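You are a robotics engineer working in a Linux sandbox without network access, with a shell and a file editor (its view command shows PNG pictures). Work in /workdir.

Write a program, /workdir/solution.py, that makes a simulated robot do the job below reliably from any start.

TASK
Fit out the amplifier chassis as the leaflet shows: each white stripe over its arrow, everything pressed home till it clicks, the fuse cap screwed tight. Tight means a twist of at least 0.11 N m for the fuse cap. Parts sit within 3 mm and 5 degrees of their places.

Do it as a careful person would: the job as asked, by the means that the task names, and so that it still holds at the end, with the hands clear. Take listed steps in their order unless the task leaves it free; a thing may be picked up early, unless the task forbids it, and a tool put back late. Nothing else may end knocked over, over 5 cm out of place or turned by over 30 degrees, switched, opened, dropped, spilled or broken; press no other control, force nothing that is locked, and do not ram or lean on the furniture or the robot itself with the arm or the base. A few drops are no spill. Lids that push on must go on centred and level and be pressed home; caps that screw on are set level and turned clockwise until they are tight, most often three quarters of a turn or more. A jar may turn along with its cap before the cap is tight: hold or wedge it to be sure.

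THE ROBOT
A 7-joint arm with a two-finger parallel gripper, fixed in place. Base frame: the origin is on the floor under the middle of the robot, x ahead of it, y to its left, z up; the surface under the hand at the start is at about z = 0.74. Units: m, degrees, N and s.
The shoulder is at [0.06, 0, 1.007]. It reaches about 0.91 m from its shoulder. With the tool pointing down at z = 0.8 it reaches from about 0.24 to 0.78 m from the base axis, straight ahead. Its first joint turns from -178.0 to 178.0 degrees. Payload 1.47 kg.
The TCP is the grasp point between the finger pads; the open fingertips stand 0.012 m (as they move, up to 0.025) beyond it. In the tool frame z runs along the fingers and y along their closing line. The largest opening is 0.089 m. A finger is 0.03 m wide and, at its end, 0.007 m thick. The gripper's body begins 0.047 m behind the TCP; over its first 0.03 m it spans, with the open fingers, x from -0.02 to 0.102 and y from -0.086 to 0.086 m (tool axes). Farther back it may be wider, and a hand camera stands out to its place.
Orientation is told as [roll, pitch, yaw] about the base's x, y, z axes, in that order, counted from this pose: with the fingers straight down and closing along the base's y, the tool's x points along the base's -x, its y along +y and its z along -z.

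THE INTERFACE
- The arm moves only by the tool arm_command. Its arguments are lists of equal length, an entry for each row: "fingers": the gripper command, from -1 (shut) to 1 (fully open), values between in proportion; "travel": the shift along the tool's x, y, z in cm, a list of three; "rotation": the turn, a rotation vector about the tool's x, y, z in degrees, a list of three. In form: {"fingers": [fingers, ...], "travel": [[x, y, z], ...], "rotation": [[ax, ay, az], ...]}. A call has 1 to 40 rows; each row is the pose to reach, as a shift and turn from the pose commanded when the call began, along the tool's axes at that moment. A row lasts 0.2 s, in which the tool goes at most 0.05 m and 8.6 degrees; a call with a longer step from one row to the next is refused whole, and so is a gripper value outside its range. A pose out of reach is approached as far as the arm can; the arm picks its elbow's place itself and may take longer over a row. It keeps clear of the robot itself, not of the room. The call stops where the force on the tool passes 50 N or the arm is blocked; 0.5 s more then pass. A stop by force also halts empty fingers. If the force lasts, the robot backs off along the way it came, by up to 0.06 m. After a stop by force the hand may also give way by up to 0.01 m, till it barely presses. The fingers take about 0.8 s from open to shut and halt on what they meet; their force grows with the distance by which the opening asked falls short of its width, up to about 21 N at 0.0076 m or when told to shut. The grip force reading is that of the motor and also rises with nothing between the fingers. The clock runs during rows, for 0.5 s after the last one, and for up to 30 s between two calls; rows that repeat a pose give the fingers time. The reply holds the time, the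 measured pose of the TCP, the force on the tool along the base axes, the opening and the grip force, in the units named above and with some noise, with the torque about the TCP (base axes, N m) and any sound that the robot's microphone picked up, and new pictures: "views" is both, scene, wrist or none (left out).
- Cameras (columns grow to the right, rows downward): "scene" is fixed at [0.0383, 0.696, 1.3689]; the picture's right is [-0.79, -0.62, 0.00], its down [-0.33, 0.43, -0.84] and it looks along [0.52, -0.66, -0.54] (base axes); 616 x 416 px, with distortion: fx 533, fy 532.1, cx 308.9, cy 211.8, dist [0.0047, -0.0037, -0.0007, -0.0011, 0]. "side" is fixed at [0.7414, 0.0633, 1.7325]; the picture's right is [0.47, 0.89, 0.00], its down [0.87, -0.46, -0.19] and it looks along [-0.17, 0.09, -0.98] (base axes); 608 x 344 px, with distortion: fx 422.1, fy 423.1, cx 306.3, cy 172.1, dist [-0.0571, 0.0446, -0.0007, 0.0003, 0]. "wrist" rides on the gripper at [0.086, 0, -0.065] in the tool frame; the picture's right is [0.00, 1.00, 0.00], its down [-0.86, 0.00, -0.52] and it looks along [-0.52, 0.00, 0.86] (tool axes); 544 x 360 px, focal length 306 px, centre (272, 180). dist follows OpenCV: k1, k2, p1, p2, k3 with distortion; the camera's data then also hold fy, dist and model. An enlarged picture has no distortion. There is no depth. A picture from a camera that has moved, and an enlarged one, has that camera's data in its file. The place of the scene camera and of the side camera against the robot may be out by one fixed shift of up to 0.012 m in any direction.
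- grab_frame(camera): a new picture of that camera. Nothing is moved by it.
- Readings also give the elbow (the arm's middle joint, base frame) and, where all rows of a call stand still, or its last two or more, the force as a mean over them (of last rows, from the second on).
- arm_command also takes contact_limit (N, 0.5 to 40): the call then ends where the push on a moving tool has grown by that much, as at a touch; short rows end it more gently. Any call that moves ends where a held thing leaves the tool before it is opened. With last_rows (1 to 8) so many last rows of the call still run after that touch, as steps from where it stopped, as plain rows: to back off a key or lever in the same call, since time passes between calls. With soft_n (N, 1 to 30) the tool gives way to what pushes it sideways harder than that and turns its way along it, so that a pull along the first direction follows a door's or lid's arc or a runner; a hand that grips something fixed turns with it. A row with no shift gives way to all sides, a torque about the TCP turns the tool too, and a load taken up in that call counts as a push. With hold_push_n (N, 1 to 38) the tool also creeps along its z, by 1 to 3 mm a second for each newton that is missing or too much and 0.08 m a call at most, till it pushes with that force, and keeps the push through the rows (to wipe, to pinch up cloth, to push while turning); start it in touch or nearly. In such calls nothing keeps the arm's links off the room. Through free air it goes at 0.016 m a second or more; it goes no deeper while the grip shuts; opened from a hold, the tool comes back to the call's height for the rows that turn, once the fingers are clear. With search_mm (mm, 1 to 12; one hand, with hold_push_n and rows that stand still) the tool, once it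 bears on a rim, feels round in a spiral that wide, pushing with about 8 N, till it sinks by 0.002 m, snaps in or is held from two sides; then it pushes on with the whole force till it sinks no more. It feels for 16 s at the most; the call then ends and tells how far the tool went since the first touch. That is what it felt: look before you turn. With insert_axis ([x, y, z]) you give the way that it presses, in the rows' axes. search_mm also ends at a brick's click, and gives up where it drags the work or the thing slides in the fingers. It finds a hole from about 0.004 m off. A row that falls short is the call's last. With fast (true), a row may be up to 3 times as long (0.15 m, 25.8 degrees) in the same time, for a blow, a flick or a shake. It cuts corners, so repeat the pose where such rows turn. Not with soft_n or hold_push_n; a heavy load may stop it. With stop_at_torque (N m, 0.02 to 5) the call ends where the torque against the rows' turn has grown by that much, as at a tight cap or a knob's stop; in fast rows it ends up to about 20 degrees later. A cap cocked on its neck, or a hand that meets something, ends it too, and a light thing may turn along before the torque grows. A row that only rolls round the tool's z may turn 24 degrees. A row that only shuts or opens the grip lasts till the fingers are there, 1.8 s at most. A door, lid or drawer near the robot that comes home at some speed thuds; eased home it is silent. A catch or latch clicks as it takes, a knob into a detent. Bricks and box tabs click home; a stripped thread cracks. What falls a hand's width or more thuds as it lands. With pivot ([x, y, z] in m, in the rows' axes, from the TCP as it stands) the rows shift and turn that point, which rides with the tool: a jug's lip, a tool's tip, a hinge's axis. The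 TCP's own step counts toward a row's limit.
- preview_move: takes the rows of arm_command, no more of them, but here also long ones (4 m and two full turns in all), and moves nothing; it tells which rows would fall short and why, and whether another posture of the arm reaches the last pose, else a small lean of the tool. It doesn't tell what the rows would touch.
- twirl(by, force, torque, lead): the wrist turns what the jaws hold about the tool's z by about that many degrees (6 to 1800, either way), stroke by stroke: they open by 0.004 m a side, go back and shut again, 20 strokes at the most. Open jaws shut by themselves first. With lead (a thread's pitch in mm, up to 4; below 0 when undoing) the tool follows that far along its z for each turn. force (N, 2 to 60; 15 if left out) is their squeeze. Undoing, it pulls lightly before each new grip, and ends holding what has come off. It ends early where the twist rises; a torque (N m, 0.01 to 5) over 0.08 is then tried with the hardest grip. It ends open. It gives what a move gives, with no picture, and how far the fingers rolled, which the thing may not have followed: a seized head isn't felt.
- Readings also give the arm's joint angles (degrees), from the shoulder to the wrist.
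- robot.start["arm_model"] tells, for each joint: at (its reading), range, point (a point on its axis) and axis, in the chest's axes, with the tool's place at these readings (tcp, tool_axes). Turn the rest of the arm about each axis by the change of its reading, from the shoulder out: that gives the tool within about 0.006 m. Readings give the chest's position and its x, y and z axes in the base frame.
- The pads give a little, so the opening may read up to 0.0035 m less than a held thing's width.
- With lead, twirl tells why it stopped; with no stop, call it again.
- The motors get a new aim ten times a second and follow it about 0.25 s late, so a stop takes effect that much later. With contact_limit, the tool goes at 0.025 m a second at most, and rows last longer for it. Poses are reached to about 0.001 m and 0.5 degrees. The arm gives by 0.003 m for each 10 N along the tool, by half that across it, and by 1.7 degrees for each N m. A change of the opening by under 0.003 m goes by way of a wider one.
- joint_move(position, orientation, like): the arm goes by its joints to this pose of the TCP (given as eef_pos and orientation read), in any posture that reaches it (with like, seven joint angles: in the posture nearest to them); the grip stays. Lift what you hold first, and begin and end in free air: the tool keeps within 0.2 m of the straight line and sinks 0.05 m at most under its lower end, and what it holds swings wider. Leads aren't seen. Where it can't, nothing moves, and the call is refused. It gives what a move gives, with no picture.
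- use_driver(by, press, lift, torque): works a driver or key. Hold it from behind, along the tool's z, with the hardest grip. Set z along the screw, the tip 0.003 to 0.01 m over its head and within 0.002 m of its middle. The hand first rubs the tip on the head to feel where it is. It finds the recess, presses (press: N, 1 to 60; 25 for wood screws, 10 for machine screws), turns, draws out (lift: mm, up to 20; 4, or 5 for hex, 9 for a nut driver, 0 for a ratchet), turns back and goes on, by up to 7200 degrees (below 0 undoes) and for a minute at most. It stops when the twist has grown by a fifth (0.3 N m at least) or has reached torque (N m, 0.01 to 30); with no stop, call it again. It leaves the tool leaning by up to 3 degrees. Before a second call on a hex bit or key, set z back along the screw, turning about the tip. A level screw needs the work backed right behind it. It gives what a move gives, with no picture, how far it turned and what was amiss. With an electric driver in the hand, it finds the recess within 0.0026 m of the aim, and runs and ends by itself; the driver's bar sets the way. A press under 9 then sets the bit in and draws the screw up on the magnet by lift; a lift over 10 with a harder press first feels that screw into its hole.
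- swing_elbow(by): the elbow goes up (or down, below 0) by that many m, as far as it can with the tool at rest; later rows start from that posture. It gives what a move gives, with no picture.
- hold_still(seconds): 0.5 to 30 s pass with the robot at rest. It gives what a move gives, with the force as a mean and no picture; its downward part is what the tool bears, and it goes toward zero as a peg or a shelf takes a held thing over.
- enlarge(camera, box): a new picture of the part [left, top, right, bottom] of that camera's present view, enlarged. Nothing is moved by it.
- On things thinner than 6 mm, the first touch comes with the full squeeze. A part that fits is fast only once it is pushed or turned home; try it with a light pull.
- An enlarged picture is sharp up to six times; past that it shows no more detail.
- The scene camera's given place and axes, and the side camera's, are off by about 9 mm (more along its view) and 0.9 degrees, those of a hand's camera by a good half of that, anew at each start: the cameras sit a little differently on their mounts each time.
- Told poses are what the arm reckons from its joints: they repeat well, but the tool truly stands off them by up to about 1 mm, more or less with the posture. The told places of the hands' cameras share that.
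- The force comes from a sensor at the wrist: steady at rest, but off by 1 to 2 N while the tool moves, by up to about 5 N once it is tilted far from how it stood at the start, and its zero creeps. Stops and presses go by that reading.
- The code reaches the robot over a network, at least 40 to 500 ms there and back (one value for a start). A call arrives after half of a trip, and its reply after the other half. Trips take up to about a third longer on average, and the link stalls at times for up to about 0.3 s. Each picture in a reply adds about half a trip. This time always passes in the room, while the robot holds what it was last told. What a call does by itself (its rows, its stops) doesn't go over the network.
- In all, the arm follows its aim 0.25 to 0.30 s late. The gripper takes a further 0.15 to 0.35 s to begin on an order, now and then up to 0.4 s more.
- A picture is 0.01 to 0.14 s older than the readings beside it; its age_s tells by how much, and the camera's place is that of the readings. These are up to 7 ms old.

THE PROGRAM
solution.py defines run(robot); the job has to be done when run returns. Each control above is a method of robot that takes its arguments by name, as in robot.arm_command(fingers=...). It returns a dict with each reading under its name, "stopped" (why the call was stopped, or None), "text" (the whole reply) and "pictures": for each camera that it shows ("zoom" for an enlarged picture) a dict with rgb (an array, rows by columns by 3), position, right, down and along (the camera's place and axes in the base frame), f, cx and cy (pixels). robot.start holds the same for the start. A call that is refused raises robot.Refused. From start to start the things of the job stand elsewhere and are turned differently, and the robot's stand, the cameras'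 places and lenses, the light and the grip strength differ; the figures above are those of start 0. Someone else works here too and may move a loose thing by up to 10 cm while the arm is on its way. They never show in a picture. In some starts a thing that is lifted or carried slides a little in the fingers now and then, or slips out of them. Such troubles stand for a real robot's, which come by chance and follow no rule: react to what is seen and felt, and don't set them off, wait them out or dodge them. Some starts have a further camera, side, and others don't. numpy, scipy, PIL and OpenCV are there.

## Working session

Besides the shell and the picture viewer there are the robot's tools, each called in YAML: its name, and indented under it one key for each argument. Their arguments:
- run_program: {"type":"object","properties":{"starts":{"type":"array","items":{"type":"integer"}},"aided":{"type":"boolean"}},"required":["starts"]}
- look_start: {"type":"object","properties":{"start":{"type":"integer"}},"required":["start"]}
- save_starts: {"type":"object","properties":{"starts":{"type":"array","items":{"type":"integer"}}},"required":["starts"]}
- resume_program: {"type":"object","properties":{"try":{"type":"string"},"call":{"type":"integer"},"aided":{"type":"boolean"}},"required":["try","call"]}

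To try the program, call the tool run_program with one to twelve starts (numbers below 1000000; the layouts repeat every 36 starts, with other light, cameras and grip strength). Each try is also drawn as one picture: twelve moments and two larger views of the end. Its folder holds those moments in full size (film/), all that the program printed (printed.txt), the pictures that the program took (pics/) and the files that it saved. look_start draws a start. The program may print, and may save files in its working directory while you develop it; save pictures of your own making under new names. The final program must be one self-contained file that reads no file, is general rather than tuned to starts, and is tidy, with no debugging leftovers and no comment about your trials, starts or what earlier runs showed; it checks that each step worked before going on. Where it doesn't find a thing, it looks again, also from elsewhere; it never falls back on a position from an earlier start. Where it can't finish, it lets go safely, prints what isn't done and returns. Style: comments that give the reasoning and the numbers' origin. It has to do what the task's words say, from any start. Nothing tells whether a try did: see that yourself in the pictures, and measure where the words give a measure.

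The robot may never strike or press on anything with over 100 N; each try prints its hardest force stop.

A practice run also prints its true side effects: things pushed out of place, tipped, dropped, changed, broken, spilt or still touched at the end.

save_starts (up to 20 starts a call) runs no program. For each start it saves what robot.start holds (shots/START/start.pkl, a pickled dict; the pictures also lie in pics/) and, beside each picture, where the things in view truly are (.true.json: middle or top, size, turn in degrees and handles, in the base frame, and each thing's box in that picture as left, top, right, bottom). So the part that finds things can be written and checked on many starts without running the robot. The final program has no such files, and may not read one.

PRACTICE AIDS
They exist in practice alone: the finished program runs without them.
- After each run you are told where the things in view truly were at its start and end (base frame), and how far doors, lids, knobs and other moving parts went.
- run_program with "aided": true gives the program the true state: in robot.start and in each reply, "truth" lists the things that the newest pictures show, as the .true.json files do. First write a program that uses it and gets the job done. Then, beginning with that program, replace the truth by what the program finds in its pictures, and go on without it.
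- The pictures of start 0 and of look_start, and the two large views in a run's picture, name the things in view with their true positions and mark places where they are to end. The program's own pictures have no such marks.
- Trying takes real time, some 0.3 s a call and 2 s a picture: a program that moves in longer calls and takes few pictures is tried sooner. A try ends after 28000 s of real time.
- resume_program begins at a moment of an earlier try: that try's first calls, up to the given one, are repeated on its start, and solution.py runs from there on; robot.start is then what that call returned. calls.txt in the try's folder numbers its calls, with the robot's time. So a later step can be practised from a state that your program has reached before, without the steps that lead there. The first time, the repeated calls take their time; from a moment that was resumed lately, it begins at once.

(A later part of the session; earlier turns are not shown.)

```bash
cd /workdir && cat src/f_plan.py src/g_bench.py
```

```text
# ---------------------------------------------------------------- planning

class Terrain:
    """The height of all that is in the hand's way, and the same with everything grown sideways by each margin."""

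    STEP, HALF = 0.002, 0.7
    MARGINS = (0, 0.002, 0.004, 0.008, 0.012, 0.018)
    # What a pose costs if it clears none of the margins, the first only, and so on. One unit of cost is about as
    # bad as a strained joint; an extra regrasp costs 3.
    COSTS = np.array([np.inf, 7, 3.5, 1.5, 0.6, 0.2, 0])

    def __init__(self, centre, points):
        self.origin, self.size = centre[:2] - self.HALF, round(2 * self.HALF / self.STEP)
        heights = np.full((self.size, self.size), TABLE, np.float32)
        np.maximum.at(heights, self.cells(points), points[:, 2])
        self.layers = np.dstack([cv2.dilate(heights, disc(margin / self.STEP)) for margin in self.MARGINS])

    def cells(self, points):
        index = ((points[..., :2] - self.origin) / self.STEP).astype(np.int32).clip(0, self.size - 1)
        return index[..., 0], index[..., 1]

    def crowding(self, points, headroom):
        """The cost of each set of points for how near it comes to things. It is as free all the way up from there."""
        return self.COSTS[(self.layers[self.cells(points)] < points[..., 2:] - headroom).all(-2).sum(-1)]

    def hidden(self, eyes, points):
        """For each eye, the share of the points that it cannot see."""
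        sight = unit(eyes[:, None] - points)[:, :, None] * np.geomspace(0.012, 0.2, 16)[:, None] + points[:, None]
        return (self.layers[self.cells(sight)][..., 2] > sight[..., 2]).any(-1).mean(-1)


def disc(radius):
    return (norm(lattice(radius, radius, 1), axis=-1) <= radius + 0.3).astype(np.uint8)


def strain(joints):
    """A cost for postures near the arm's limits, a straight elbow or a straight wrist; infinite beyond them."""
    shoulder, elbow, forearm, wrist, roll = joints[..., 1], joints[..., 3], *abs(np.moveaxis(joints[..., 4:], -1, 0))
    cost = (1.5 * ramp(roll, 110, 165) + ramp(elbow, 155, 174) + ramp(elbow, 50, 26) + 1.5 * ramp(forearm, 55, 110)
            + ramp(wrist, 15, 3))
    possible = (roll < 165) & (elbow < 174) & (forearm < 110) & (shoulder > -80) & (joints[..., 5] > -80)
    return np.where(possible, cost, np.inf)


@functools.cache
def grasps_of(kind):
    """Ways to hold a part, as tool poses in its frame, each with a cost for how poorly it holds, and its lean.

    The pads always lie along the part. The hand leans from coming down its axis (0) through square to it (90),
    with the camera on the side of the part's top (above 0) or of its foot.
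    """
    tip = fingertip(kind.width)
    pad = box_skin(((-PAD_HALF, kind.width / 2, PAD_BACK), (PAD_HALF, kind.width / 2, tip)), 0.001)
    rest = hand_points(kind.width)
    rest = rest[rest[:, 2] < -0.035]
    enough = min(0.026, 0.85 * np.ptp(kind.grip))
    grasps, costs, leans = [], [], []
    for lean in [0] + [side * lean for lean in (7, 15, 25, 35, 45, 55, 65, 75, 90, 110, 130) for side in (1, -1)]:
        sin, cos = np.sin(np.radians(lean)), np.cos(np.radians(lean))
        corner, middle = np.array([np.sign(sin * cos) * PAD_HALF, 0, tip]), np.array([0, 0, tip - PAD_HALF])
        full = PAD_HALF * (abs(sin) + abs(cos))
        # How far the pads' foremost corner reaches past the axis. Round a lying part the table limits that.
        for depth in [full] + [0.8 * kind.radius, 0.35 * kind.radius] * (abs(lean) > 30):
            for height in np.arange(kind.grip[0] + 0.0001, kind.grip[1] + 0.013, 0.004 if kind.length < 0.04 else 0.0068):
                anchor = corner + (middle - corner) * depth / full
                grasp = pose(height * UP) @ HAND_DOWN @ pose(turn=(0, lean, 0)) @ pose(-anchor)
                x, _, z = apply(grasp, pad).T
                touching = z[(abs(x) < 0.0007) & (z < kind.grip[1])]
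                if len(touching) < 2 or touching.min() < kind.grip[0] or np.ptp(touching) < 0.2 * enough:
                    continue
                # Pads that reach down to a base lie unevenly, across the step between it and the body.
                on_base = kind.keyed and z.min() < BASE[1][0] / 1000 + 0.001
                if kind.distance(np.eye(4), apply(grasp, rest)).min() > 0.004:
                    grasps.append(grasp)
                    leans.append(lean)
                    costs.append(4 * ramp(np.ptp(touching), enough, 0) + 1.5 * ramp(depth, 0.014, 0.004) + 2.5 * on_base
                                 + 8 * (height - kind.grip[0]) + 0.3 * (lean != 0))
    return np.array(grasps), np.array(costs), np.array(leans)


def leaning(lean):
    """The hand pointing down and by so much towards x, with the camera on that side and the fingers shutting along y."""
    return pose(turn=(0, -lean, 0)) @ spin(180) @ HAND_DOWN


SPINS = spin(np.arange(0, 360, 15))
ONE_SPIN = np.r_[0, np.full(len(SPINS) - 1, np.inf)]
# The hand stops at least this high over where it is to grasp or let go, to take a last look.
HOVER = 0.045
# How much wider than a part the fingers open: as a rule, where there is little room, and to let go.
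ROOMY, NARROW, RELEASE = 0.012, 0.005, 0.007


def hover_over(kind):
    """How high over a grasp the fingertips are clear of a part of this kind, even if it has been moved under them."""
    return max(HOVER, kind.length - 0.02)


class Planner:
    """Weighs poses and ways of the hand by the room round them and by the arm's posture.

    duds: poses of the hand at which something has gone wrong; those like them are avoided.
    """

    def __init__(self, kinematics, terrain, duds):
        self.kinematics, self.terrain, self.duds = kinematics, terrain, duds

    def crowding(self, tools, joints, body, headroom):
        """The hand (body: points in the tool frame) and the forearm against the terrain."""
        costs = []
        for part in np.array_split(np.arange(len(tools)), len(tools) // 200 + 1):
            elbow, wrist = self.kinematics.forward(joints[part])[1][:, 3:5].transpose(1, 0, 2)
            # The wrist and forearm are within 0.06 m of the line from the fifth joint to the elbow.
            ball = np.vstack([circle(0.06, 0, 12), circle(0.042, -0.042, 8), [-0.06 * UP]])
            forearm = [(wrist + share * (elbow - wrist))[:, None] + ball for share in (0, 0.15, 0.3, 0.5)]
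            costs.append(self.terrain.crowding(np.concatenate([apply(tools[part], body)] + forearm, 1), headroom))
        return np.concatenate(costs)

    def effort(self, tools, opening, hover=HOVER, headroom=0.0015):
        """The cost of coming straight down from hover onto each of these poses; infinite if it cannot be done."""
        shape, tools = tools.shape[:-2], tools.reshape(-1, 4, 4)
        costs, lean = np.full(len(tools), np.inf), 180 - tilt_of(tools)
        tips = np.vstack([corners(*box) for box in finger_boxes(opening)])
        rest = np.flatnonzero(lean < 78)
        rest = rest[np.isfinite(self.terrain.crowding(apply(tools[rest], tips), headroom))]
        if not len(rest):
            return costs.reshape(shape)
        joints = self.kinematics.solve(tools[rest])
        above = self.kinematics.solve(raised(tools[rest], hover))
        costs[rest] = np.maximum(strain(joints), strain(above)) + (lean[rest] / 55)**2
        costs[rest] += sum(3 * (rows_between(dud, tools[rest]) < 1.1) for dud in self.duds)
        fine = np.isfinite(costs[rest])
        costs[rest[fine]] += self.crowding(tools[rest[fine]], joints[fine], hand_points(opening), headroom)
        return costs.reshape(shape)

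    def route(self, start, goal, body, floor):
        """The legs of a way: straight up, across by even joint motion, straight down. None if there is no way.

        floor: a height over which the TCP should keep on the way across, if it can.
        """
        lifts = np.array([0, 0.025, 0.05, 0.09, 0.14])
        ups, downs = (self.kinematics.solve(raised(end, lifts)) for end in (start, goal))

        def across(up, down, bow, count):
            # A bow draws the arm up and in on the way, to get over or round tall things.
            shares = np.linspace(0, 1, count)[:, None]
            return ups[up] + shares * (downs[down] - ups[up]) + np.sin(np.pi * shares) * bow * np.array([0, -1, 0, 0.6, 0, 0, 0])

        best, choice = np.inf, None
        ways = itertools.product(range(len(lifts)), range(len(lifts)), (0, 8, 20, 40))
        for length, way in sorted((4 * (lifts[way[0]] + lifts[way[1]]) + way[2] / 50, way) for way in ways):
            joints = across(*way, 40)
            if length < best and np.isfinite(joints).all() and joints[:, 3].max() < 176:
                tools = self.kinematics.forward(joints)[0]
                cost = length + 2 * self.crowding(tools, joints, body, 0.005).max() + 40 * max(floor - tools[:, 2, 3].min(), 0)
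                if cost < best:
                    cost += min(2 * self.crowding(tools, joints, body, 0.02).max(), 3)
                    best, choice = min((best, choice), (cost, way), key=lambda entry: entry[0])
        if choice is None:
            return None
        top, end = raised(start, lifts[choice[0]]), raised(goal, lifts[choice[1]])
        middle = self.kinematics.forward(across(*choice, 400))[0]
        return [np.r_[[start], line(start, top, 30)], np.r_[[top], middle[1:-1], [end]], np.r_[[end], line(end, goal, 30)]]

    def vantage(self, start, points, wish):
        """The best pose from which to see these points. wish gives a cost for each direction to the camera."""
        grid = np.meshgrid(np.arange(0, 360, 15), (12, 25, 38, 50), np.arange(0, 360, 30), (0.21, 0.29))
        around, slant, roll, distance = (values.ravel() for values in grid)
        middle = points.mean(0)
        cameras = pose(middle) @ spin(around) @ pose(turn=np.outer(slant, (0, 1, 0))) @ spin(roll) @ raised(HAND_DOWN, distance)
        tools = cameras @ inv(CAMERA)
        costs = (self.effort(tools, FULL_OPENING, 0, 0.02) + wish(-cameras[:, :3, 2]) + rows_between(start, tools) / 25
                 + 5 * self.terrain.hidden(cameras[:, :3, 3], points) + 6 * distance)
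        if not np.isfinite(costs).any():
            raise Setback("there is no place to look from")
        return tools[costs.argmin()]

    def picks(self, part):
        """All ways to pick a part up: tool poses in its frame, their costs, openings and leans, the cheapest first."""
        grasps, costs, leans = grasps_of(part.kind)
        # Round a lying part, the table leaves the fingers little freedom.
        lying = abs(tilt_of(part.pose) - 90) < 20
        holds = (spin(np.r_[-20:21:10, 160:201:10]) if lying else SPINS)[:, None] @ grasps
        effort = functools.partial(self.effort, hover=hover_over(part.kind), headroom=0.1 * part.kind.radius)
        roomy = effort(part.pose @ holds, part.kind.width + ROOMY)
        narrow = np.full(roomy.shape, np.inf)
        narrow[roomy > 3] = effort(part.pose @ holds[roomy > 3], part.kind.width + NARROW) + 1.5
        costs, openings = np.minimum(roomy, narrow) + costs, part.kind.width + np.where(roomy <= narrow, ROOMY, NARROW)
        order = np.unravel_index(np.argsort(costs, None)[:np.isfinite(costs).sum()], costs.shape)
        return holds[order], costs[order], openings[order], leans[order[1]]

    def onward(self, kind, seat, places):
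        """For a part that stands in each place, turned by each of the spins: the cost of taking it home from there."""
        grasps, costs, leans = grasps_of(kind)
        few = [np.where(leans == lean, costs, np.inf).argmin() for lean in set(leans[abs(leans) < 50])]
        holds = SPINS[:, None] @ grasps[few]
        finish = self.effort(seat.pose @ holds, kind.width + RELEASE, seat.hover) + costs[few]
        starts = [self.effort(place.pose @ holds, kind.width + ROOMY) for place in places]
        return [np.array([(np.roll(start, -turn, 0) + finish).min() for turn in range(len(SPINS))]) for start in starts]

    def best_move(self, kind, picks, offers):
        """The cheapest pairing of a pick with a place, as (cost, pick's number, place, the part's pose there).

        offers: places, each with a further cost for each of the spins; infinite where that spin will not do.
        """
        holds, costs, _, leans = picks
        # Where the spin is free, the best few picks of each lean are choice enough.
        few = np.array([i for lean in set(leans) for i in np.flatnonzero(leans == lean)[:3]], int)
        best = (np.inf, None, None, None)
        for place, further in sorted(offers, key=lambda offer: offer[1].min()):
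            turns = np.flatnonzero(np.isfinite(further))
            tried = few if len(turns) > 1 else np.arange(len(holds))
            tried = tried[costs[tried] + further.min() < best[0]]
            if len(tried) and len(turns):
                tools = place.poses[turns, None] @ holds[tried]
                total = self.effort(tools, kind.width + RELEASE, place.hover) + costs[tried] + further[turns, None]
                turn, pick = np.unravel_index(total.argmin(), total.shape)
                if total[turn, pick] < best[0]:
                    best = (total[turn, pick], tried[pick], place, place.poses[turns[turn]])
        return best

    def best_nudge(self, part, beside):
        """How to shift a lying part that cannot be picked up as it lies. beside: a planner that has it in its terrain.

        Returns the cost, the hand's first pose, its opening, how far it goes once shut, and the part's pose then.
        """
        kind, middle, axis = part.kind, part.middle, bearing(part.pose[:3, 2])
        # Hands that lean by various angles, each with the lowest edge of its fingertips at the origin.
        hands = np.array([leaning(lean) @ pose((PAD_HALF * (lean > 0), 0, -fingertip(0.015))) for lean in (0, 20, 35, 45, 55, 62)])
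        low, options = middle - 0.75 * kind.radius * UP, []
        for turn, flip, draw in itertools.product((20, -20, 40, -40, 55, -55), (0, 180), (0, 0.05)):
            # Wide open fingers that shut on it at a slant turn it into line with their pads, and can then draw it back.
            shift = -draw * heading(axis + turn + flip)
            options.append((pose(low) @ spin(axis + turn + flip) @ hands, FULL_OPENING, shift, turn))
        for way, distance in itertools.product((0, 90, 180, 270), (0.035, 0.07)):
            # Shut fingers push it along, or roll it sideways.
            push, behind = heading(axis + way), 0.02 + (kind.radius if way % 180 else kind.length / 2)
            starts = pose(low - behind * push) @ spin(axis + np.arange(0, 360, 45))[:, None] @ hands
            options.append((starts.reshape(-1, 4, 4), 0.0, distance * push, 0))
        waist = surface_of(kind)[abs(surface_of(kind)[:, 0]) < 0.0007]
        best = (np.inf, None, None, None, None)
        for starts, opening, shift, turn in options:
            way = pose(middle + np.outer((0.5, 1), shift)) @ spin(np.array([0.5, 1]) * turn) @ pose(-middle) @ part.pose
            travel = shift + 0.012 * unit(shift) * (opening == 0)
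            costs = beside.effort(starts, opening) + self.effort(pose(travel) @ starts, min(opening, kind.width + RELEASE))
            cost = costs.min() + min(self.terrain.crowding(apply(way, waist), 0).max(), 12) + abs(turn) / 30 + 15 * norm(shift)
            if cost < best[0]:
                cost += np.r_[self.picks(Part(kind, way[1]))[1], np.inf][0]
                best = min(best, (cost, starts[costs.argmin()], opening, travel, way[1]), key=lambda entry: entry[0])
        return best


# ---------------------------------------------------------------- what is known of the bench

class Part:
    """A loose part. Its frame has x up while it lies, and x on the stripe once it stands and is aligned."""

    def __init__(self, kind, where):
        self.kind, self.pose = kind, where
        self.aligned, self.pressed, self.fitted = not kind.keyed, False, False

    @property
    def middle(self):
        return self.kind.middle(self.pose)

    @property
    def upright(self):
        return tilt_of(self.pose) < 12


class Place:
    """Somewhere to put a part: what it is, the part's pose there for each spin, and how far it sinks past the rim."""

    def __init__(self, name, where, entry, hover=HOVER, attitude=np.eye(4)):
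        self.name, self.pose, self.entry, self.hover = name, where, entry, hover
        self.poses = where @ SPINS @ attitude


# The leaflet's steps: the part, where it goes, the height of its foot when home, and how far it sinks to get there.
STEPS = [(FUSE, "holder", HOLDER, 0.059, 0.0185),
         (CAP, "thread", HOLDER, 0.073, 0.0045),
         (CAPACITOR, "socket", SOCKETS[0], 0.060, 0.012),
         (SHORT, "socket", SOCKETS[1], 0.060, 0.012),
         (SHORT, "socket", SOCKETS[2], 0.060, 0.012),
         (SHIELD, "socket", SOCKETS[1], 0.058, 0.014),
         (TALL, "socket", SOCKETS[3], 0.060, 0.012),
         (TALL, "socket", SOCKETS[4], 0.060, 0.012),
         (RECTIFIER, "socket", SOCKETS[5], 0.060, 0.012)]


@functools.cache
def surface_of(kind):
    return kind.skin(0.0013)


def lid_of(box):
    """Points on the top of a box, close enough to leave no cell of a terrain out."""
    low, high = np.array(box)
    return lattice(*(high - low)[:2] / 2, 0.0013).reshape(-1, 3) + np.r_[(low + high)[:2] / 2, high[2]]


class Bench:
    """The chassis, the stands and the parts, and as points all else that stands about."""

    def __init__(self):
        self.chassis, self.stands, self.parts = None, [], []
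        self.clutter = self.clearings = np.zeros((0, 3))
        self.letdowns = []

    def seat(self, step):
        kind, name, (x, y, _), height, entry = step
        # The shield has to come in over the top of its valve.
        hover = SHORT.length + 0.028 if kind is SHIELD else HOVER
        return Place(name, self.chassis @ pose((x, y, height), -90 * UP), entry, hover)

    def boxes(self):
        return [(self.chassis, box) for box in CHASSIS_BOXES] + [(where, STAND_BOX) for _, where in self.stands]

    def rim(self, part):
        """The height of the rim of the hole that a part is sunk in, or 0."""
        return max([where[2, 3] + box[1][2] for where, box in self.boxes() if box_distance(where, box, part.pose[:3, 3]) == 0
                    and part.upright], default=0.0)

    def settle(self, part):
        """Pictures tell heights to 2 mm only, so a part that seems to rest on the table or in a stand is put just there."""
        kind, tilt = part.kind, tilt_of(part.pose)
        if tilt < 1.5:
            part.pose, tilt = pose(part.middle) @ spin(bearing(part.pose[:3, 0])) @ pose(-kind.length / 2 * UP), 0
        sunk = (0.003 if kind is FUSE else STAND_TOP - PIN_LENGTH) * (self.rim(part) > 0)
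        error = TABLE + sunk + kind.foot_height(tilt) - part.pose[2, 3]
        part.pose = raised(part.pose, error * (abs(error) < 0.003))

    def terrain(self, without=()):
        points = [apply(where, lid_of(box)) for where, box in self.boxes()]
        points += [apply(part.pose, surface_of(part.kind)) for part in self.parts if part not in without]
        points += [self.clutter + shift for shift in lattice(0.002, 0.002, 0.002).reshape(-1, 3)]
        return Terrain(self.chassis[:3, 3], np.vstack(points))

    def vacant(self, places, user=None):
        """Those of the places at which no part stands, other than the user."""
        feet = [part.pose[:2, 3] for part in self.parts if part is not user]
        return [place for place in places if all(norm(place[:2, 3] - foot) > 0.02 for foot in feet)]

    def holes(self, user):
        """The free holes of the stands, in which a valve rests on its base."""
        holes = [where @ pose(hole - PIN_LENGTH * UP) for kind, where in self.stands for hole in kind.holes]
        return [Place("hole", hole, PIN_LENGTH) for hole in self.vacant(holes, user)]

    def spots(self, kind, terrain, lying):
        """Bare places on the mat, within easy reach, at which a part may be set down, standing or lying."""
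        attitude = frame((-kind.length / 2, 0, kind.radius), (1, 0, 0), UP) if lying else np.eye(4)
        places = []
        for spot in sorted(self.clearings[::7], key=lambda spot: abs(norm(spot - SHOULDER) - 0.58)):
            if len(places) < 8 and all(norm(spot - place.pose[:3, 3]) > 0.05 for place in places):
                if terrain.crowding(spot + circle(0.04, 0.012), 0) == 0:
                    places.append(Place("mat", pose(spot), 0.004, attitude=attitude))
        return places

    def explain(self, part):
        """Stereo makes things up to 7 mm fatter than they are; points that near a part are the part itself."""
        self.clutter = self.clutter[part.kind.distance(part.pose, self.clutter) > 0.012]

    def take_stock(self, views):
        """Finds the stands, the parts that are not fitted yet, and the clutter, in pictures taken from above."""
        region = lattice(0.48, 0.48, 0.004) + self.chassis[:3, 3] * (1, 1, 0)
        self.stands, self.clutter = find_stands(views, region), relief(views)
        for where, box in self.boxes():
            self.clutter = self.clutter[box_distance(where, box, self.clutter) > 0.009]
        self.parts = [part for part in self.parts if part.pressed]
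        for part in self.parts:
            self.explain(part)
        bulk = KDTree(self.clutter)
        found = []
        for kind in self.missing():
            rests = [(0, TABLE + 0.001)] + [(90, TABLE)] * kind.keyed
            if kind is FUSE:
                guesses = [where @ FUSE_IN_STAND for stand, where in self.stands if stand is FUSE_STAND]
                # It hardly shows from the survey's height, so its hole is given the benefit of the doubt, once.
                found += [(0.5, kind, guess) for guess in guesses]
            else:
                fits = search(views, kind, region, rests, lambda point: bulk.query(point, [10])[0][0] < 0.028)
                found += [(score, kind, where) for score, where in fits]
        self.adopt(found, 0.45)
        for kind in self.missing():
            # It may lean on something, lie on the chassis or a stand, or be too low to show in the relief.
            rests = [(tilt, TABLE + 0.001) for tilt in (0, 30, 50, 70, 90, 110, 180)]
            rests += [(90, TABLE + STAND_TOP), (90, TABLE + 0.055), (90, TABLE + 0.068), (0, TABLE + 0.064)]
            found += [(score, kind, where) for score, where in search(views, kind, region, rests, lambda point: True)]
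        self.adopt(found, 0.25)
        self.clutter = np.vstack([self.clutter, leaflet(self.clutter)])
        mat = colour_map(views, region + TABLE * UP, "mat")
        self.clearings = region[cv2.erode(mat, disc(0.05 / 0.004), borderValue=0) > 0.4] + TABLE * UP

    def missing(self):
        kinds = [step[0] for step in STEPS]
        return [kind for kind in dict.fromkeys(kinds) if sum(part.kind is kind for part in self.parts) < kinds.count(kind)]

    def adopt(self, found, least):
        """Takes the best finds as parts: no two in one place, and warier of places where a close look found nothing."""
        def trust(entry):
            score, kind, where = entry
            return score * 0.7**sum(other is kind and norm(spot - kind.middle(where)) < 0.02 for other, spot in self.letdowns)

        for _, kind, where in sorted(filter(lambda entry: trust(entry) > least, found), key=trust, reverse=True):
            core = apply(where, np.outer((0.2, 0.5, 0.8), kind.length * UP))
            if kind in self.missing() and all(part.kind.distance(part.pose, core).min() > 0.5 * kind.radius for part in self.parts):
                self.parts.append(Part(kind, where))
                self.explain(self.parts[-1])
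```

```bash
cd /workdir && cat src/h_job.py
```

```text
# ---------------------------------------------------------------- the job

class Lost(Setback):
    """Something is not where it was thought to be, so the bench has to be surveyed anew."""


def aimed(point, distance, lean, roll):
    """The tool pose that has the camera look at a point, with the hand leaning outwards and rolled by so much."""
    turned = spin(bearing(point - SHOULDER)) @ leaning(lean) @ spin(-roll)
    return pose(point - apply(turned @ CAMERA, distance * UP)) @ turned


def squared(grip):
    """A held part's pose in the tool frame once the pads have centred it, with y along the closing line."""
    foot, axis = grip[:3, 3] * (1, 0, 1), grip[:3, 2] * (1, 0, 1)
    return frame(foot, axis, np.cross((0, 1, 0), axis))


class Fitter:
    """Does the job: it looks at a part, moves it one stage nearer home, and looks again until it is there."""

    def __init__(self, robot):
        self.robot, self.arm, self.bench = robot, Arm(robot), Bench()
        self.mount, self.balance = np.eye(4), (0, 1)
        # The part in the hand, and its pose in the tool frame.
        self.held, self.grip, self.duds = None, None, []

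    def planner(self, *without):
        return Planner(self.arm.kinematics, self.bench.terrain(without + (self.held,)), self.duds)

    def go(self, goal):
        body = hand_points(max(self.arm.opening, self.arm.width))
        if self.held:
            body = np.vstack([body, apply(self.grip, self.held.kind.skin(0.008))])
        # An empty hand travels higher than any loose part stands, in case one has been moved into its way.
        legs = self.planner().route(self.arm.pose, goal, body, TABLE + 0.13 * (not self.held))
        if legs is None:
            self.duds.append(goal)
            raise Setback("there is no clear way")
        arrived = self.arm.follow(legs)
        self.check_grip()
        if not arrived:
            self.duds.append(goal)
            raise Setback(f"the arm did not arrive ({self.arm.stopped})")

    # ------------------------------------------------------------ looking

    def view(self, point=None, half=0.0, subject=None):
        """A picture, in which the fingers and all parts in front of the subject count as unknown."""
        view = View(self.arm.picture(point, half), self.mount, self.balance, self.arm.width + 0.002 * bool(self.held))
        if subject:
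            view.floor = self.bench.rim(subject)
            for part in self.bench.parts:
                if norm(part.middle - view.eye) < norm(subject.middle - view.eye) - 0.015:
                    view.hide(apply(part.pose, part.kind.skin(0.01)))
        return view

    def unfold(self):
        """Gets out of the starting posture, in which the wrist may be near the end of its range."""
        arm = self.arm
        arm.move(raised(arm.pose, max(1.08 - arm.pose[2, 3], 0)))
        arm.move(arm.pose @ spin(-arm.joints[6]))
        arm.by_joints(arm.pose)

    def sweep(self, facing):
        """Pictures straight down from 0.43 m, on three arcs round the robot, each a third of a picture on."""
        pictures, self.arm.opening = [], FULL_OPENING
        for arc, reach in enumerate((0.40, 0.58, 0.76)):
            for aside in np.linspace(-0.27, 0.27, 7)[::(-1)**arc]:
                spot = SHOULDER * (1, 1, 0) + reach * heading(facing + np.degrees(aside / reach)) + TABLE * UP
                self.go(aimed(spot, 0.43, 31, 0))
                pictures.append(self.arm.picture())
        return pictures

    def first_survey(self):
        """Finds the chassis, calibrates the hand camera on its sockets, and takes stock of all round it."""
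        bench = self.bench
        score, guess = best_of(spot_chassis(View(picture)) for picture in self.robot.start["pictures"].values())
        bench.chassis = guess if score > 0.6 else pose((0.55, 0, TABLE))
        self.unfold()
        for aside in (0, 45, -45, 0):
            facing = bearing(bench.chassis[:3, 3] - SHOULDER) + aside * (score < 0.6)
            views = [View(picture, opening=FULL_OPENING) for picture in self.sweep(facing)]
            score, guess = best_of(map(spot_chassis, views))
            bench.chassis = guess if score > 0.6 else bench.chassis
            if score > 0.6 and abs(wrap(bearing(guess[:3, 3] - SHOULDER) - facing)) < 10:
                break
        else:
            raise Setback("the chassis was not found")
        # Only views with the hand rolled tell an error of the camera's seat from an error of the chassis pose.
        middle, rolled = apply(bench.chassis, SOCKET_TOP * UP), []
        for lean, roll in ((15, -90), (25, 0), (15, 90)):
            self.go(aimed(middle, 0.36, lean, roll))
            rolled.append(self.view(middle, 0.13))
        bench.chassis, self.mount, agreed = calibrate(views + rolled, bench.chassis)
        if agreed < 12:
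            raise Setback("the sockets were not seen clearly")
        self.balance = colour_balance(views + rolled, bench.chassis)
        for view in views:
            view.balance, view.tones = self.balance, None
        bench.take_stock(views)

    def survey(self):
        pictures = self.sweep(bearing(self.bench.chassis[:3, 3] - SHOULDER))
        self.bench.take_stock([View(picture, self.mount, self.balance, FULL_OPENING) for picture in pictures])

    def close_up(self, part, earlier, side=None):
        """An enlarged picture of a part from a new direction, and if possible from the side with this bearing."""
        def wish(sights):
            cost = 2 * ramp(norm(sights[:, :2], axis=1), 0.4 if side is None else 0.6, 0.2)
            cost += sum(3 * ramp(sights @ unit(view.eye - part.middle), 0.75, 1) for view in earlier)
            return cost if side is None else cost + 6 * ramp(abs(wrap(bearing(sights) - side)), 15, 100)

        self.arm.opening = FULL_OPENING
        spine = apply(part.pose, np.outer((0.3, 0.6, 0.9), part.kind.length * UP))
        self.go(self.planner(part).vantage(self.arm.pose, spine, wish))
        return self.view(part.middle, 0.55 * part.kind.length + 0.02, part)

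    def locate(self, part):
        """Makes a part's pose exact from two close-ups, and finds the stripe of one that stands."""
        kind = part.kind
        sides = bearing(part.pose[:3, 0]) + np.array([0, 120, 240]) if kind.keyed and part.upright else [None] * 2
        views = []
        for side in sides[:2]:
            views.append(self.close_up(part, views, side))
        if part.upright:
            guesses = [pose(part.middle) @ spin(bearing(part.pose[:3, 0])) @ pose(-kind.length / 2 * UP)]
        else:
            guesses = [part.pose, part.pose @ pose(kind.length * UP, (180, 0, 0))]
        fits = [examine(views, kind, guess, pose_doubt(tilt_of(guess))) for guess in guesses]
        if best_of(fits)[0] < 0.5 and not part.pressed:
            region = lattice(0.06, 0.06, 0.002) + part.middle * (1, 1, 0)
            tilt = tilt_of(part.pose)
            rests = [(tilt * (not part.upright), part.pose[2, 3] - kind.foot_height(tilt)), (90, TABLE)]
            fits += [] if kind is FUSE else search(views, kind, region, rests, lambda point: True)
        score, where = best_of(fits)
        if score < 0.25 and not part.pressed:
            self.bench.letdowns.append((kind, part.middle))
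            raise Lost(f"the {kind.name} is not where it was thought to be")
        part.pose = where
        self.bench.settle(part)
        self.bench.explain(part)
        if kind.keyed:
            part.aligned = part.upright and self.find_stripe(part, views)

    def find_stripe(self, part, views):
        """Turns the part's frame so that x is on the stripe, looking from further sides as needed."""
        kind, around = part.kind, np.arange(0, 360, 10)
        while True:
            facing = np.array([bearing(apply(inv(part.pose), view.eye)) for view in views])
            angles, contrasts = np.array([read_stripe(view, kind, part.pose) for view in views]).T
            # True stripes were measured at a contrast of 0.7 and more, highlights at up to 0.33.
            weights = ramp(contrasts, 0.35, 0.7) * np.cos(np.radians(angles - facing))**4
            angle = angles[weights.argmax()]
            if weights.max() > 0.2 or len(views) == 5:
                part.pose = part.pose @ spin(angle)
                return weights.max() > 0.03
            unseen = around[abs(wrap(around[:, None] - facing)).min(1).argmax()]
            views.append(self.close_up(part, views, bearing(part.pose[:3, 0]) + (angle if weights.max() > 0 else unseen)))

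    def sight(self, place, view):
        """How far a place is from where it was thought to be, as seen from here. The arm's own errors cancel in this."""
        if place.name == "hole":
            kind, where = min(self.bench.stands, key=lambda stand: norm(stand[1][:3, 3] - place.pose[:3, 3]))
            seen, share = fit_part([view], kind, where, (2, 2, 0.3, 0.1, 0.1, 0.5), (4, 3, 2, 1.5, 1))
            return (apply(seen @ inv(where), place.pose[:3, 3]) - place.pose[:3, 3]) * (1, 1, 0) * (share > 0.2)
        shifts, weights = [np.zeros(3)], [1e-9]
        for socket in self.bench.vacant(self.bench.chassis @ pose(SOCKETS), self.held) if place.name != "mat" else []:
            pixel = sight_socket(view, socket, 0.004)
            if pixel is not None:
                ray = view.rays(pixel)
                shifts.append(view.eye + ray * (socket[2, 3] - view.eye[2]) / ray[2] - socket[:3, 3])
                weights.append(1 / (norm(socket[:2, 3] - place.pose[:2, 3]) + 0.03)**2)
        return np.average(shifts, 0, weights)

    def regard_grip(self):
        """Measures how the part now sits between the pads, where it may have slid or swung."""
        held, kind = self.held, self.held.kind
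        held.pose = self.arm.pose @ self.grip
        view, square = self.view(held.middle, 0.55 * kind.length + 0.015), squared(self.grip)
        where, share = fit_part([view], kind, self.arm.pose @ square, (1, 0.3, 2, 0.3, 3, 0.01))
        if share > 9:
            self.grip = inv(self.arm.pose) @ where @ inv(square) @ self.grip
            held.pose = self.arm.pose @ self.grip

    # ------------------------------------------------------------ choosing

    def offers(self, part, seat, planner):
        """Where a part may go next, each place with what it would then still cost to bring it home, by spin."""
        kind, every = part.kind, np.ones(len(SPINS))
        offers = []
        if part.aligned:
            offers.append((seat, ONE_SPIN if kind.keyed else 0 * every))
        if kind.keyed:
            holes = self.bench.holes(part)
            for hole, onward in zip(holes, planner.onward(kind, seat, holes)):
                onward = np.minimum(onward, 10)
                offers.append((hole, 3 + (onward if part.aligned else onward.mean() * every)))
        if not kind.keyed and kind is not FUSE:
            offers += [(spot, 7 * every) for spot in self.bench.spots(kind, planner.terrain, lying=False)]
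        if not part.upright:
            offers += [(spot, 11 * every) for spot in self.bench.spots(kind, planner.terrain, lying=True)]
        return offers

    def select(self, kind):
        """Of the parts of this kind that are not fitted yet, the one that is easiest to pick up."""
        parts = [part for part in self.bench.parts if part.kind is kind and not part.fitted]
        if not parts:
            raise Lost(f"no {kind.name} was found")
        return min(parts, key=lambda part: np.r_[self.planner(part).picks(part)[1], 99][0] - 3 * part.upright - 200 * part.pressed)

    # ------------------------------------------------------------ handling

    def check_grip(self):
        if self.held and self.arm.width < self.held.kind.width / 2:
            name, self.held = self.held.kind.name, None
            raise Lost(f"the {name} slipped out of the fingers")

    def approach(self, part, hold, opening):
        """Brings the open fingers round a part, after a last look from just above it."""
        arm, kind, hover = self.arm, part.kind, hover_over(part.kind)
        arm.opening = opening
        self.go(raised(part.pose @ hold, hover))
        view = self.view(part.middle, 0.55 * kind.length + 0.015, part)
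        # One picture can tell where it is on the table, but no more than that.
        level = np.where(abs(part.pose[2, :3]) < 0.75, 1.5, 0.1)
        where, share = fit_part([view], kind, part.pose, (*level, 0.1, 0.1, 0.01), (3, 2, 1.5, 1))
        if share < 0.28:
            self.duds.append(part.pose @ hold)
            raise Lost(f"the {kind.name} has moved")
        part.pose, tool = where, where @ hold
        arm.move(raised(tool, hover))
        arm.move(tool, 0.1, contact_limit=5)
        # A touch in the last millimetres is the table's, which the fingertips almost reach round a thin part.
        if norm(arm.pose[:3, 3] - tool[:3, 3]) > 0.0025:
            self.duds.append(tool)
            arm.move(raised(arm.pose, hover), 0.3)
            raise Setback(f"the fingers met something on the way to the {kind.name}")
        if not arm.stopped and norm(arm.pose[:3, 3] - tool[:3, 3]) > 0.0007:
            arm.move(tool)

    def withdraw(self, opening):
        self.held = None
        self.arm.set_opening(opening)
        self.arm.move(raised(self.arm.pose, HOVER), 0.25)

    def nudge(self, part):
        """Turns or slides a lying part to where it can be picked up."""
        _, start, opening, travel, where = self.planner(part).best_nudge(part, self.planner())
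        if start is None:
            raise Lost(f"there is no way to move the {part.kind.name}")
        self.approach(part, inv(part.pose) @ start, opening)
        self.arm.set_opening(0)
        self.arm.move(pose(travel) @ self.arm.pose, 0.08, contact_limit=6)
        self.withdraw(self.arm.width + RELEASE)
        self.duds.append(start)
        part.pose = where

    def pick(self, part, hold, opening):
        arm, kind = self.arm, part.kind
        self.approach(part, hold, opening)
        arm.set_opening(0)
        # Glass is up to 3 mm thinner than the base, and the pads give by up to 3.5 mm.
        if not -min(0.007, kind.radius) < arm.width - kind.width < 0.003:
            self.duds.append(arm.pose)
            self.withdraw(opening)
            raise Setback(f"the fingers did not close on the {kind.name}")
        grip = inv(arm.pose) @ part.pose
        square = squared(grip)
        self.held, self.grip, part.pressed = part, frame(square[:3, 3], square[:3, 2], grip[:3, 0]), False
        arm.move(raised(arm.pose, HOVER), 0.15)
        self.check_grip()

    def feel_in(self, tool, place):
        """Lowers the held part into a place, trying round about if it lands on the rim. Tells whether it went in."""
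        arm = self.arm
        for offset in np.vstack([np.zeros(3), circle(0.0013, 0, 6), circle(0.0028, 0, 8)]):
            # The joints have play, so each try is aimed after a move down, like the one that follows.
            above = pose(offset + (place.entry + 0.004) * UP) @ tool
            if offset.any():
                arm.move(above, 0.25, via=[raised(above, 0.006)])
            else:
                arm.move(above, 0.1, contact_limit=4)
            arm.move(pose(offset - 0.005 * UP) @ tool, 0.03, contact_limit=4)
            self.check_grip()
            if place.name == "mat" or arm.pose[2, 3] - tool[2, 3] < max(0.55 * place.entry, 0.003):
                return bool(arm.stopped)
        return False

    def put(self, place, goal):
        """Sets the held part down at a pose and lets go; in a socket it is pressed till it clicks."""
        arm, part = self.arm, self.held
        self.go(raised(goal @ inv(self.grip), place.hover))
        self.regard_grip()
        view = self.view()
        view.hide(apply(part.pose, part.kind.skin(0.01)))
        tool = pose(self.sight(place, view)) @ goal @ inv(self.grip)
        arm.move(raised(tool, place.hover))
        arm.clicked = False
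        went_in = self.feel_in(tool, place)
        if went_in and place.name == "socket" and not arm.clicked:
            # The sockets click at under 6 N; at about 10 N the part starts to slide in the fingers.
            arm.move(raised(arm.pose, -0.012), 0.02, contact_limit=10)
            went_in = arm.clicked
        if not went_in:
            self.duds.append(tool)
            arm.move(raised(tool, place.hover), 0.2)
            raise Setback(f"the {part.kind.name} did not go into the {place.name}")
        part.pose, part.pressed = goal, place.name not in ("hole", "mat")
        self.withdraw(part.kind.width + RELEASE)

    def carry(self, part, seat):
        """Moves a part one stage nearer home. If the place will not take it, the next best one has to."""
        planner = self.planner(part)
        picks, offers = planner.picks(part), self.offers(part, seat, planner)
        _, pick, place, goal = planner.best_move(part.kind, picks, offers)
        if place is None:
            return self.nudge(part)
        offers.append((Place("mat", part.pose, 0.004), 20 + ONE_SPIN))
        self.pick(part, picks[0][pick], picks[2][pick])
        for _ in range(5):
            try:
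                return self.put(place, goal)
            except Setback as setback:
                if not self.held:
                    raise
                print(setback)
            offers = [offer for offer in offers if offer[0] is not place]
            in_hand = (inv(self.grip)[None], np.zeros(1), None, np.zeros(1))
            _, _, place, goal = planner.best_move(part.kind, in_hand, offers)
            if place is None:
                break
        # Nothing else is left but to lower it till it rests on something, so that it does not fall.
        self.arm.move(raised(self.arm.pose, TABLE - self.arm.pose[2, 3]), 0.05, contact_limit=4)
        self.withdraw(part.kind.width + RELEASE)
        raise Lost(f"there was no place for the {part.kind.name}")

    def tighten(self, cap):
        """Screws the cap down from straight above. 0.15 N m leaves a margin over the 0.11 N m that is asked for."""
        holds, _, openings, leans = self.planner(cap).picks(cap)
        if not len(holds):
            raise Setback("the fuse cap cannot be reached")
        best = abs(leans).argmin()
        self.approach(cap, holds[best], openings[best])
        for _ in range(4):
            self.arm.note(self.robot.twirl(by=720, torque=0.15, lead=1.1))
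            tight = "rose to the torque" in self.arm.text
            if tight:
                break
        self.arm.opening = self.arm.width
        self.arm.move(raised(self.arm.pose, HOVER), 0.25)
        if not tight:
            raise Setback("the fuse cap did not get tight")

    def is_home(self, part, seat):
        error = inv(seat.pose) @ part.pose
        turned = abs(bearing(error[:3, 0])) if part.kind.keyed and part.aligned else 0
        return part.pressed and norm(error[:3, 3]) < 0.005 and turned < 3.5

    def do(self, step):
        kind, part, lost, self.duds = step[0], None, False, []
        for _ in range(16):
            try:
                if lost:
                    self.survey()
                    part, lost = None, False
                seat, part = self.bench.seat(step), part or self.select(kind)
                self.locate(part)
                if self.is_home(part, seat):
                    if kind is CAP:
                        self.tighten(part)
                    part.fitted = True
                    return
                self.carry(part, seat)
            except Setback as setback:
                print(setback)
                lost = isinstance(setback, Lost)
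        raise Setback(f"the {kind.name} could not be fitted")


def run(robot):
    fitter, done = Fitter(robot), 0
    try:
        fitter.first_survey()
        for step in STEPS:
            fitter.do(step)
            done += 1
    except Setback as setback:
        print(f"{setback}. Not fitted:", ", ".join(step[0].name for step in STEPS[done:]))
```

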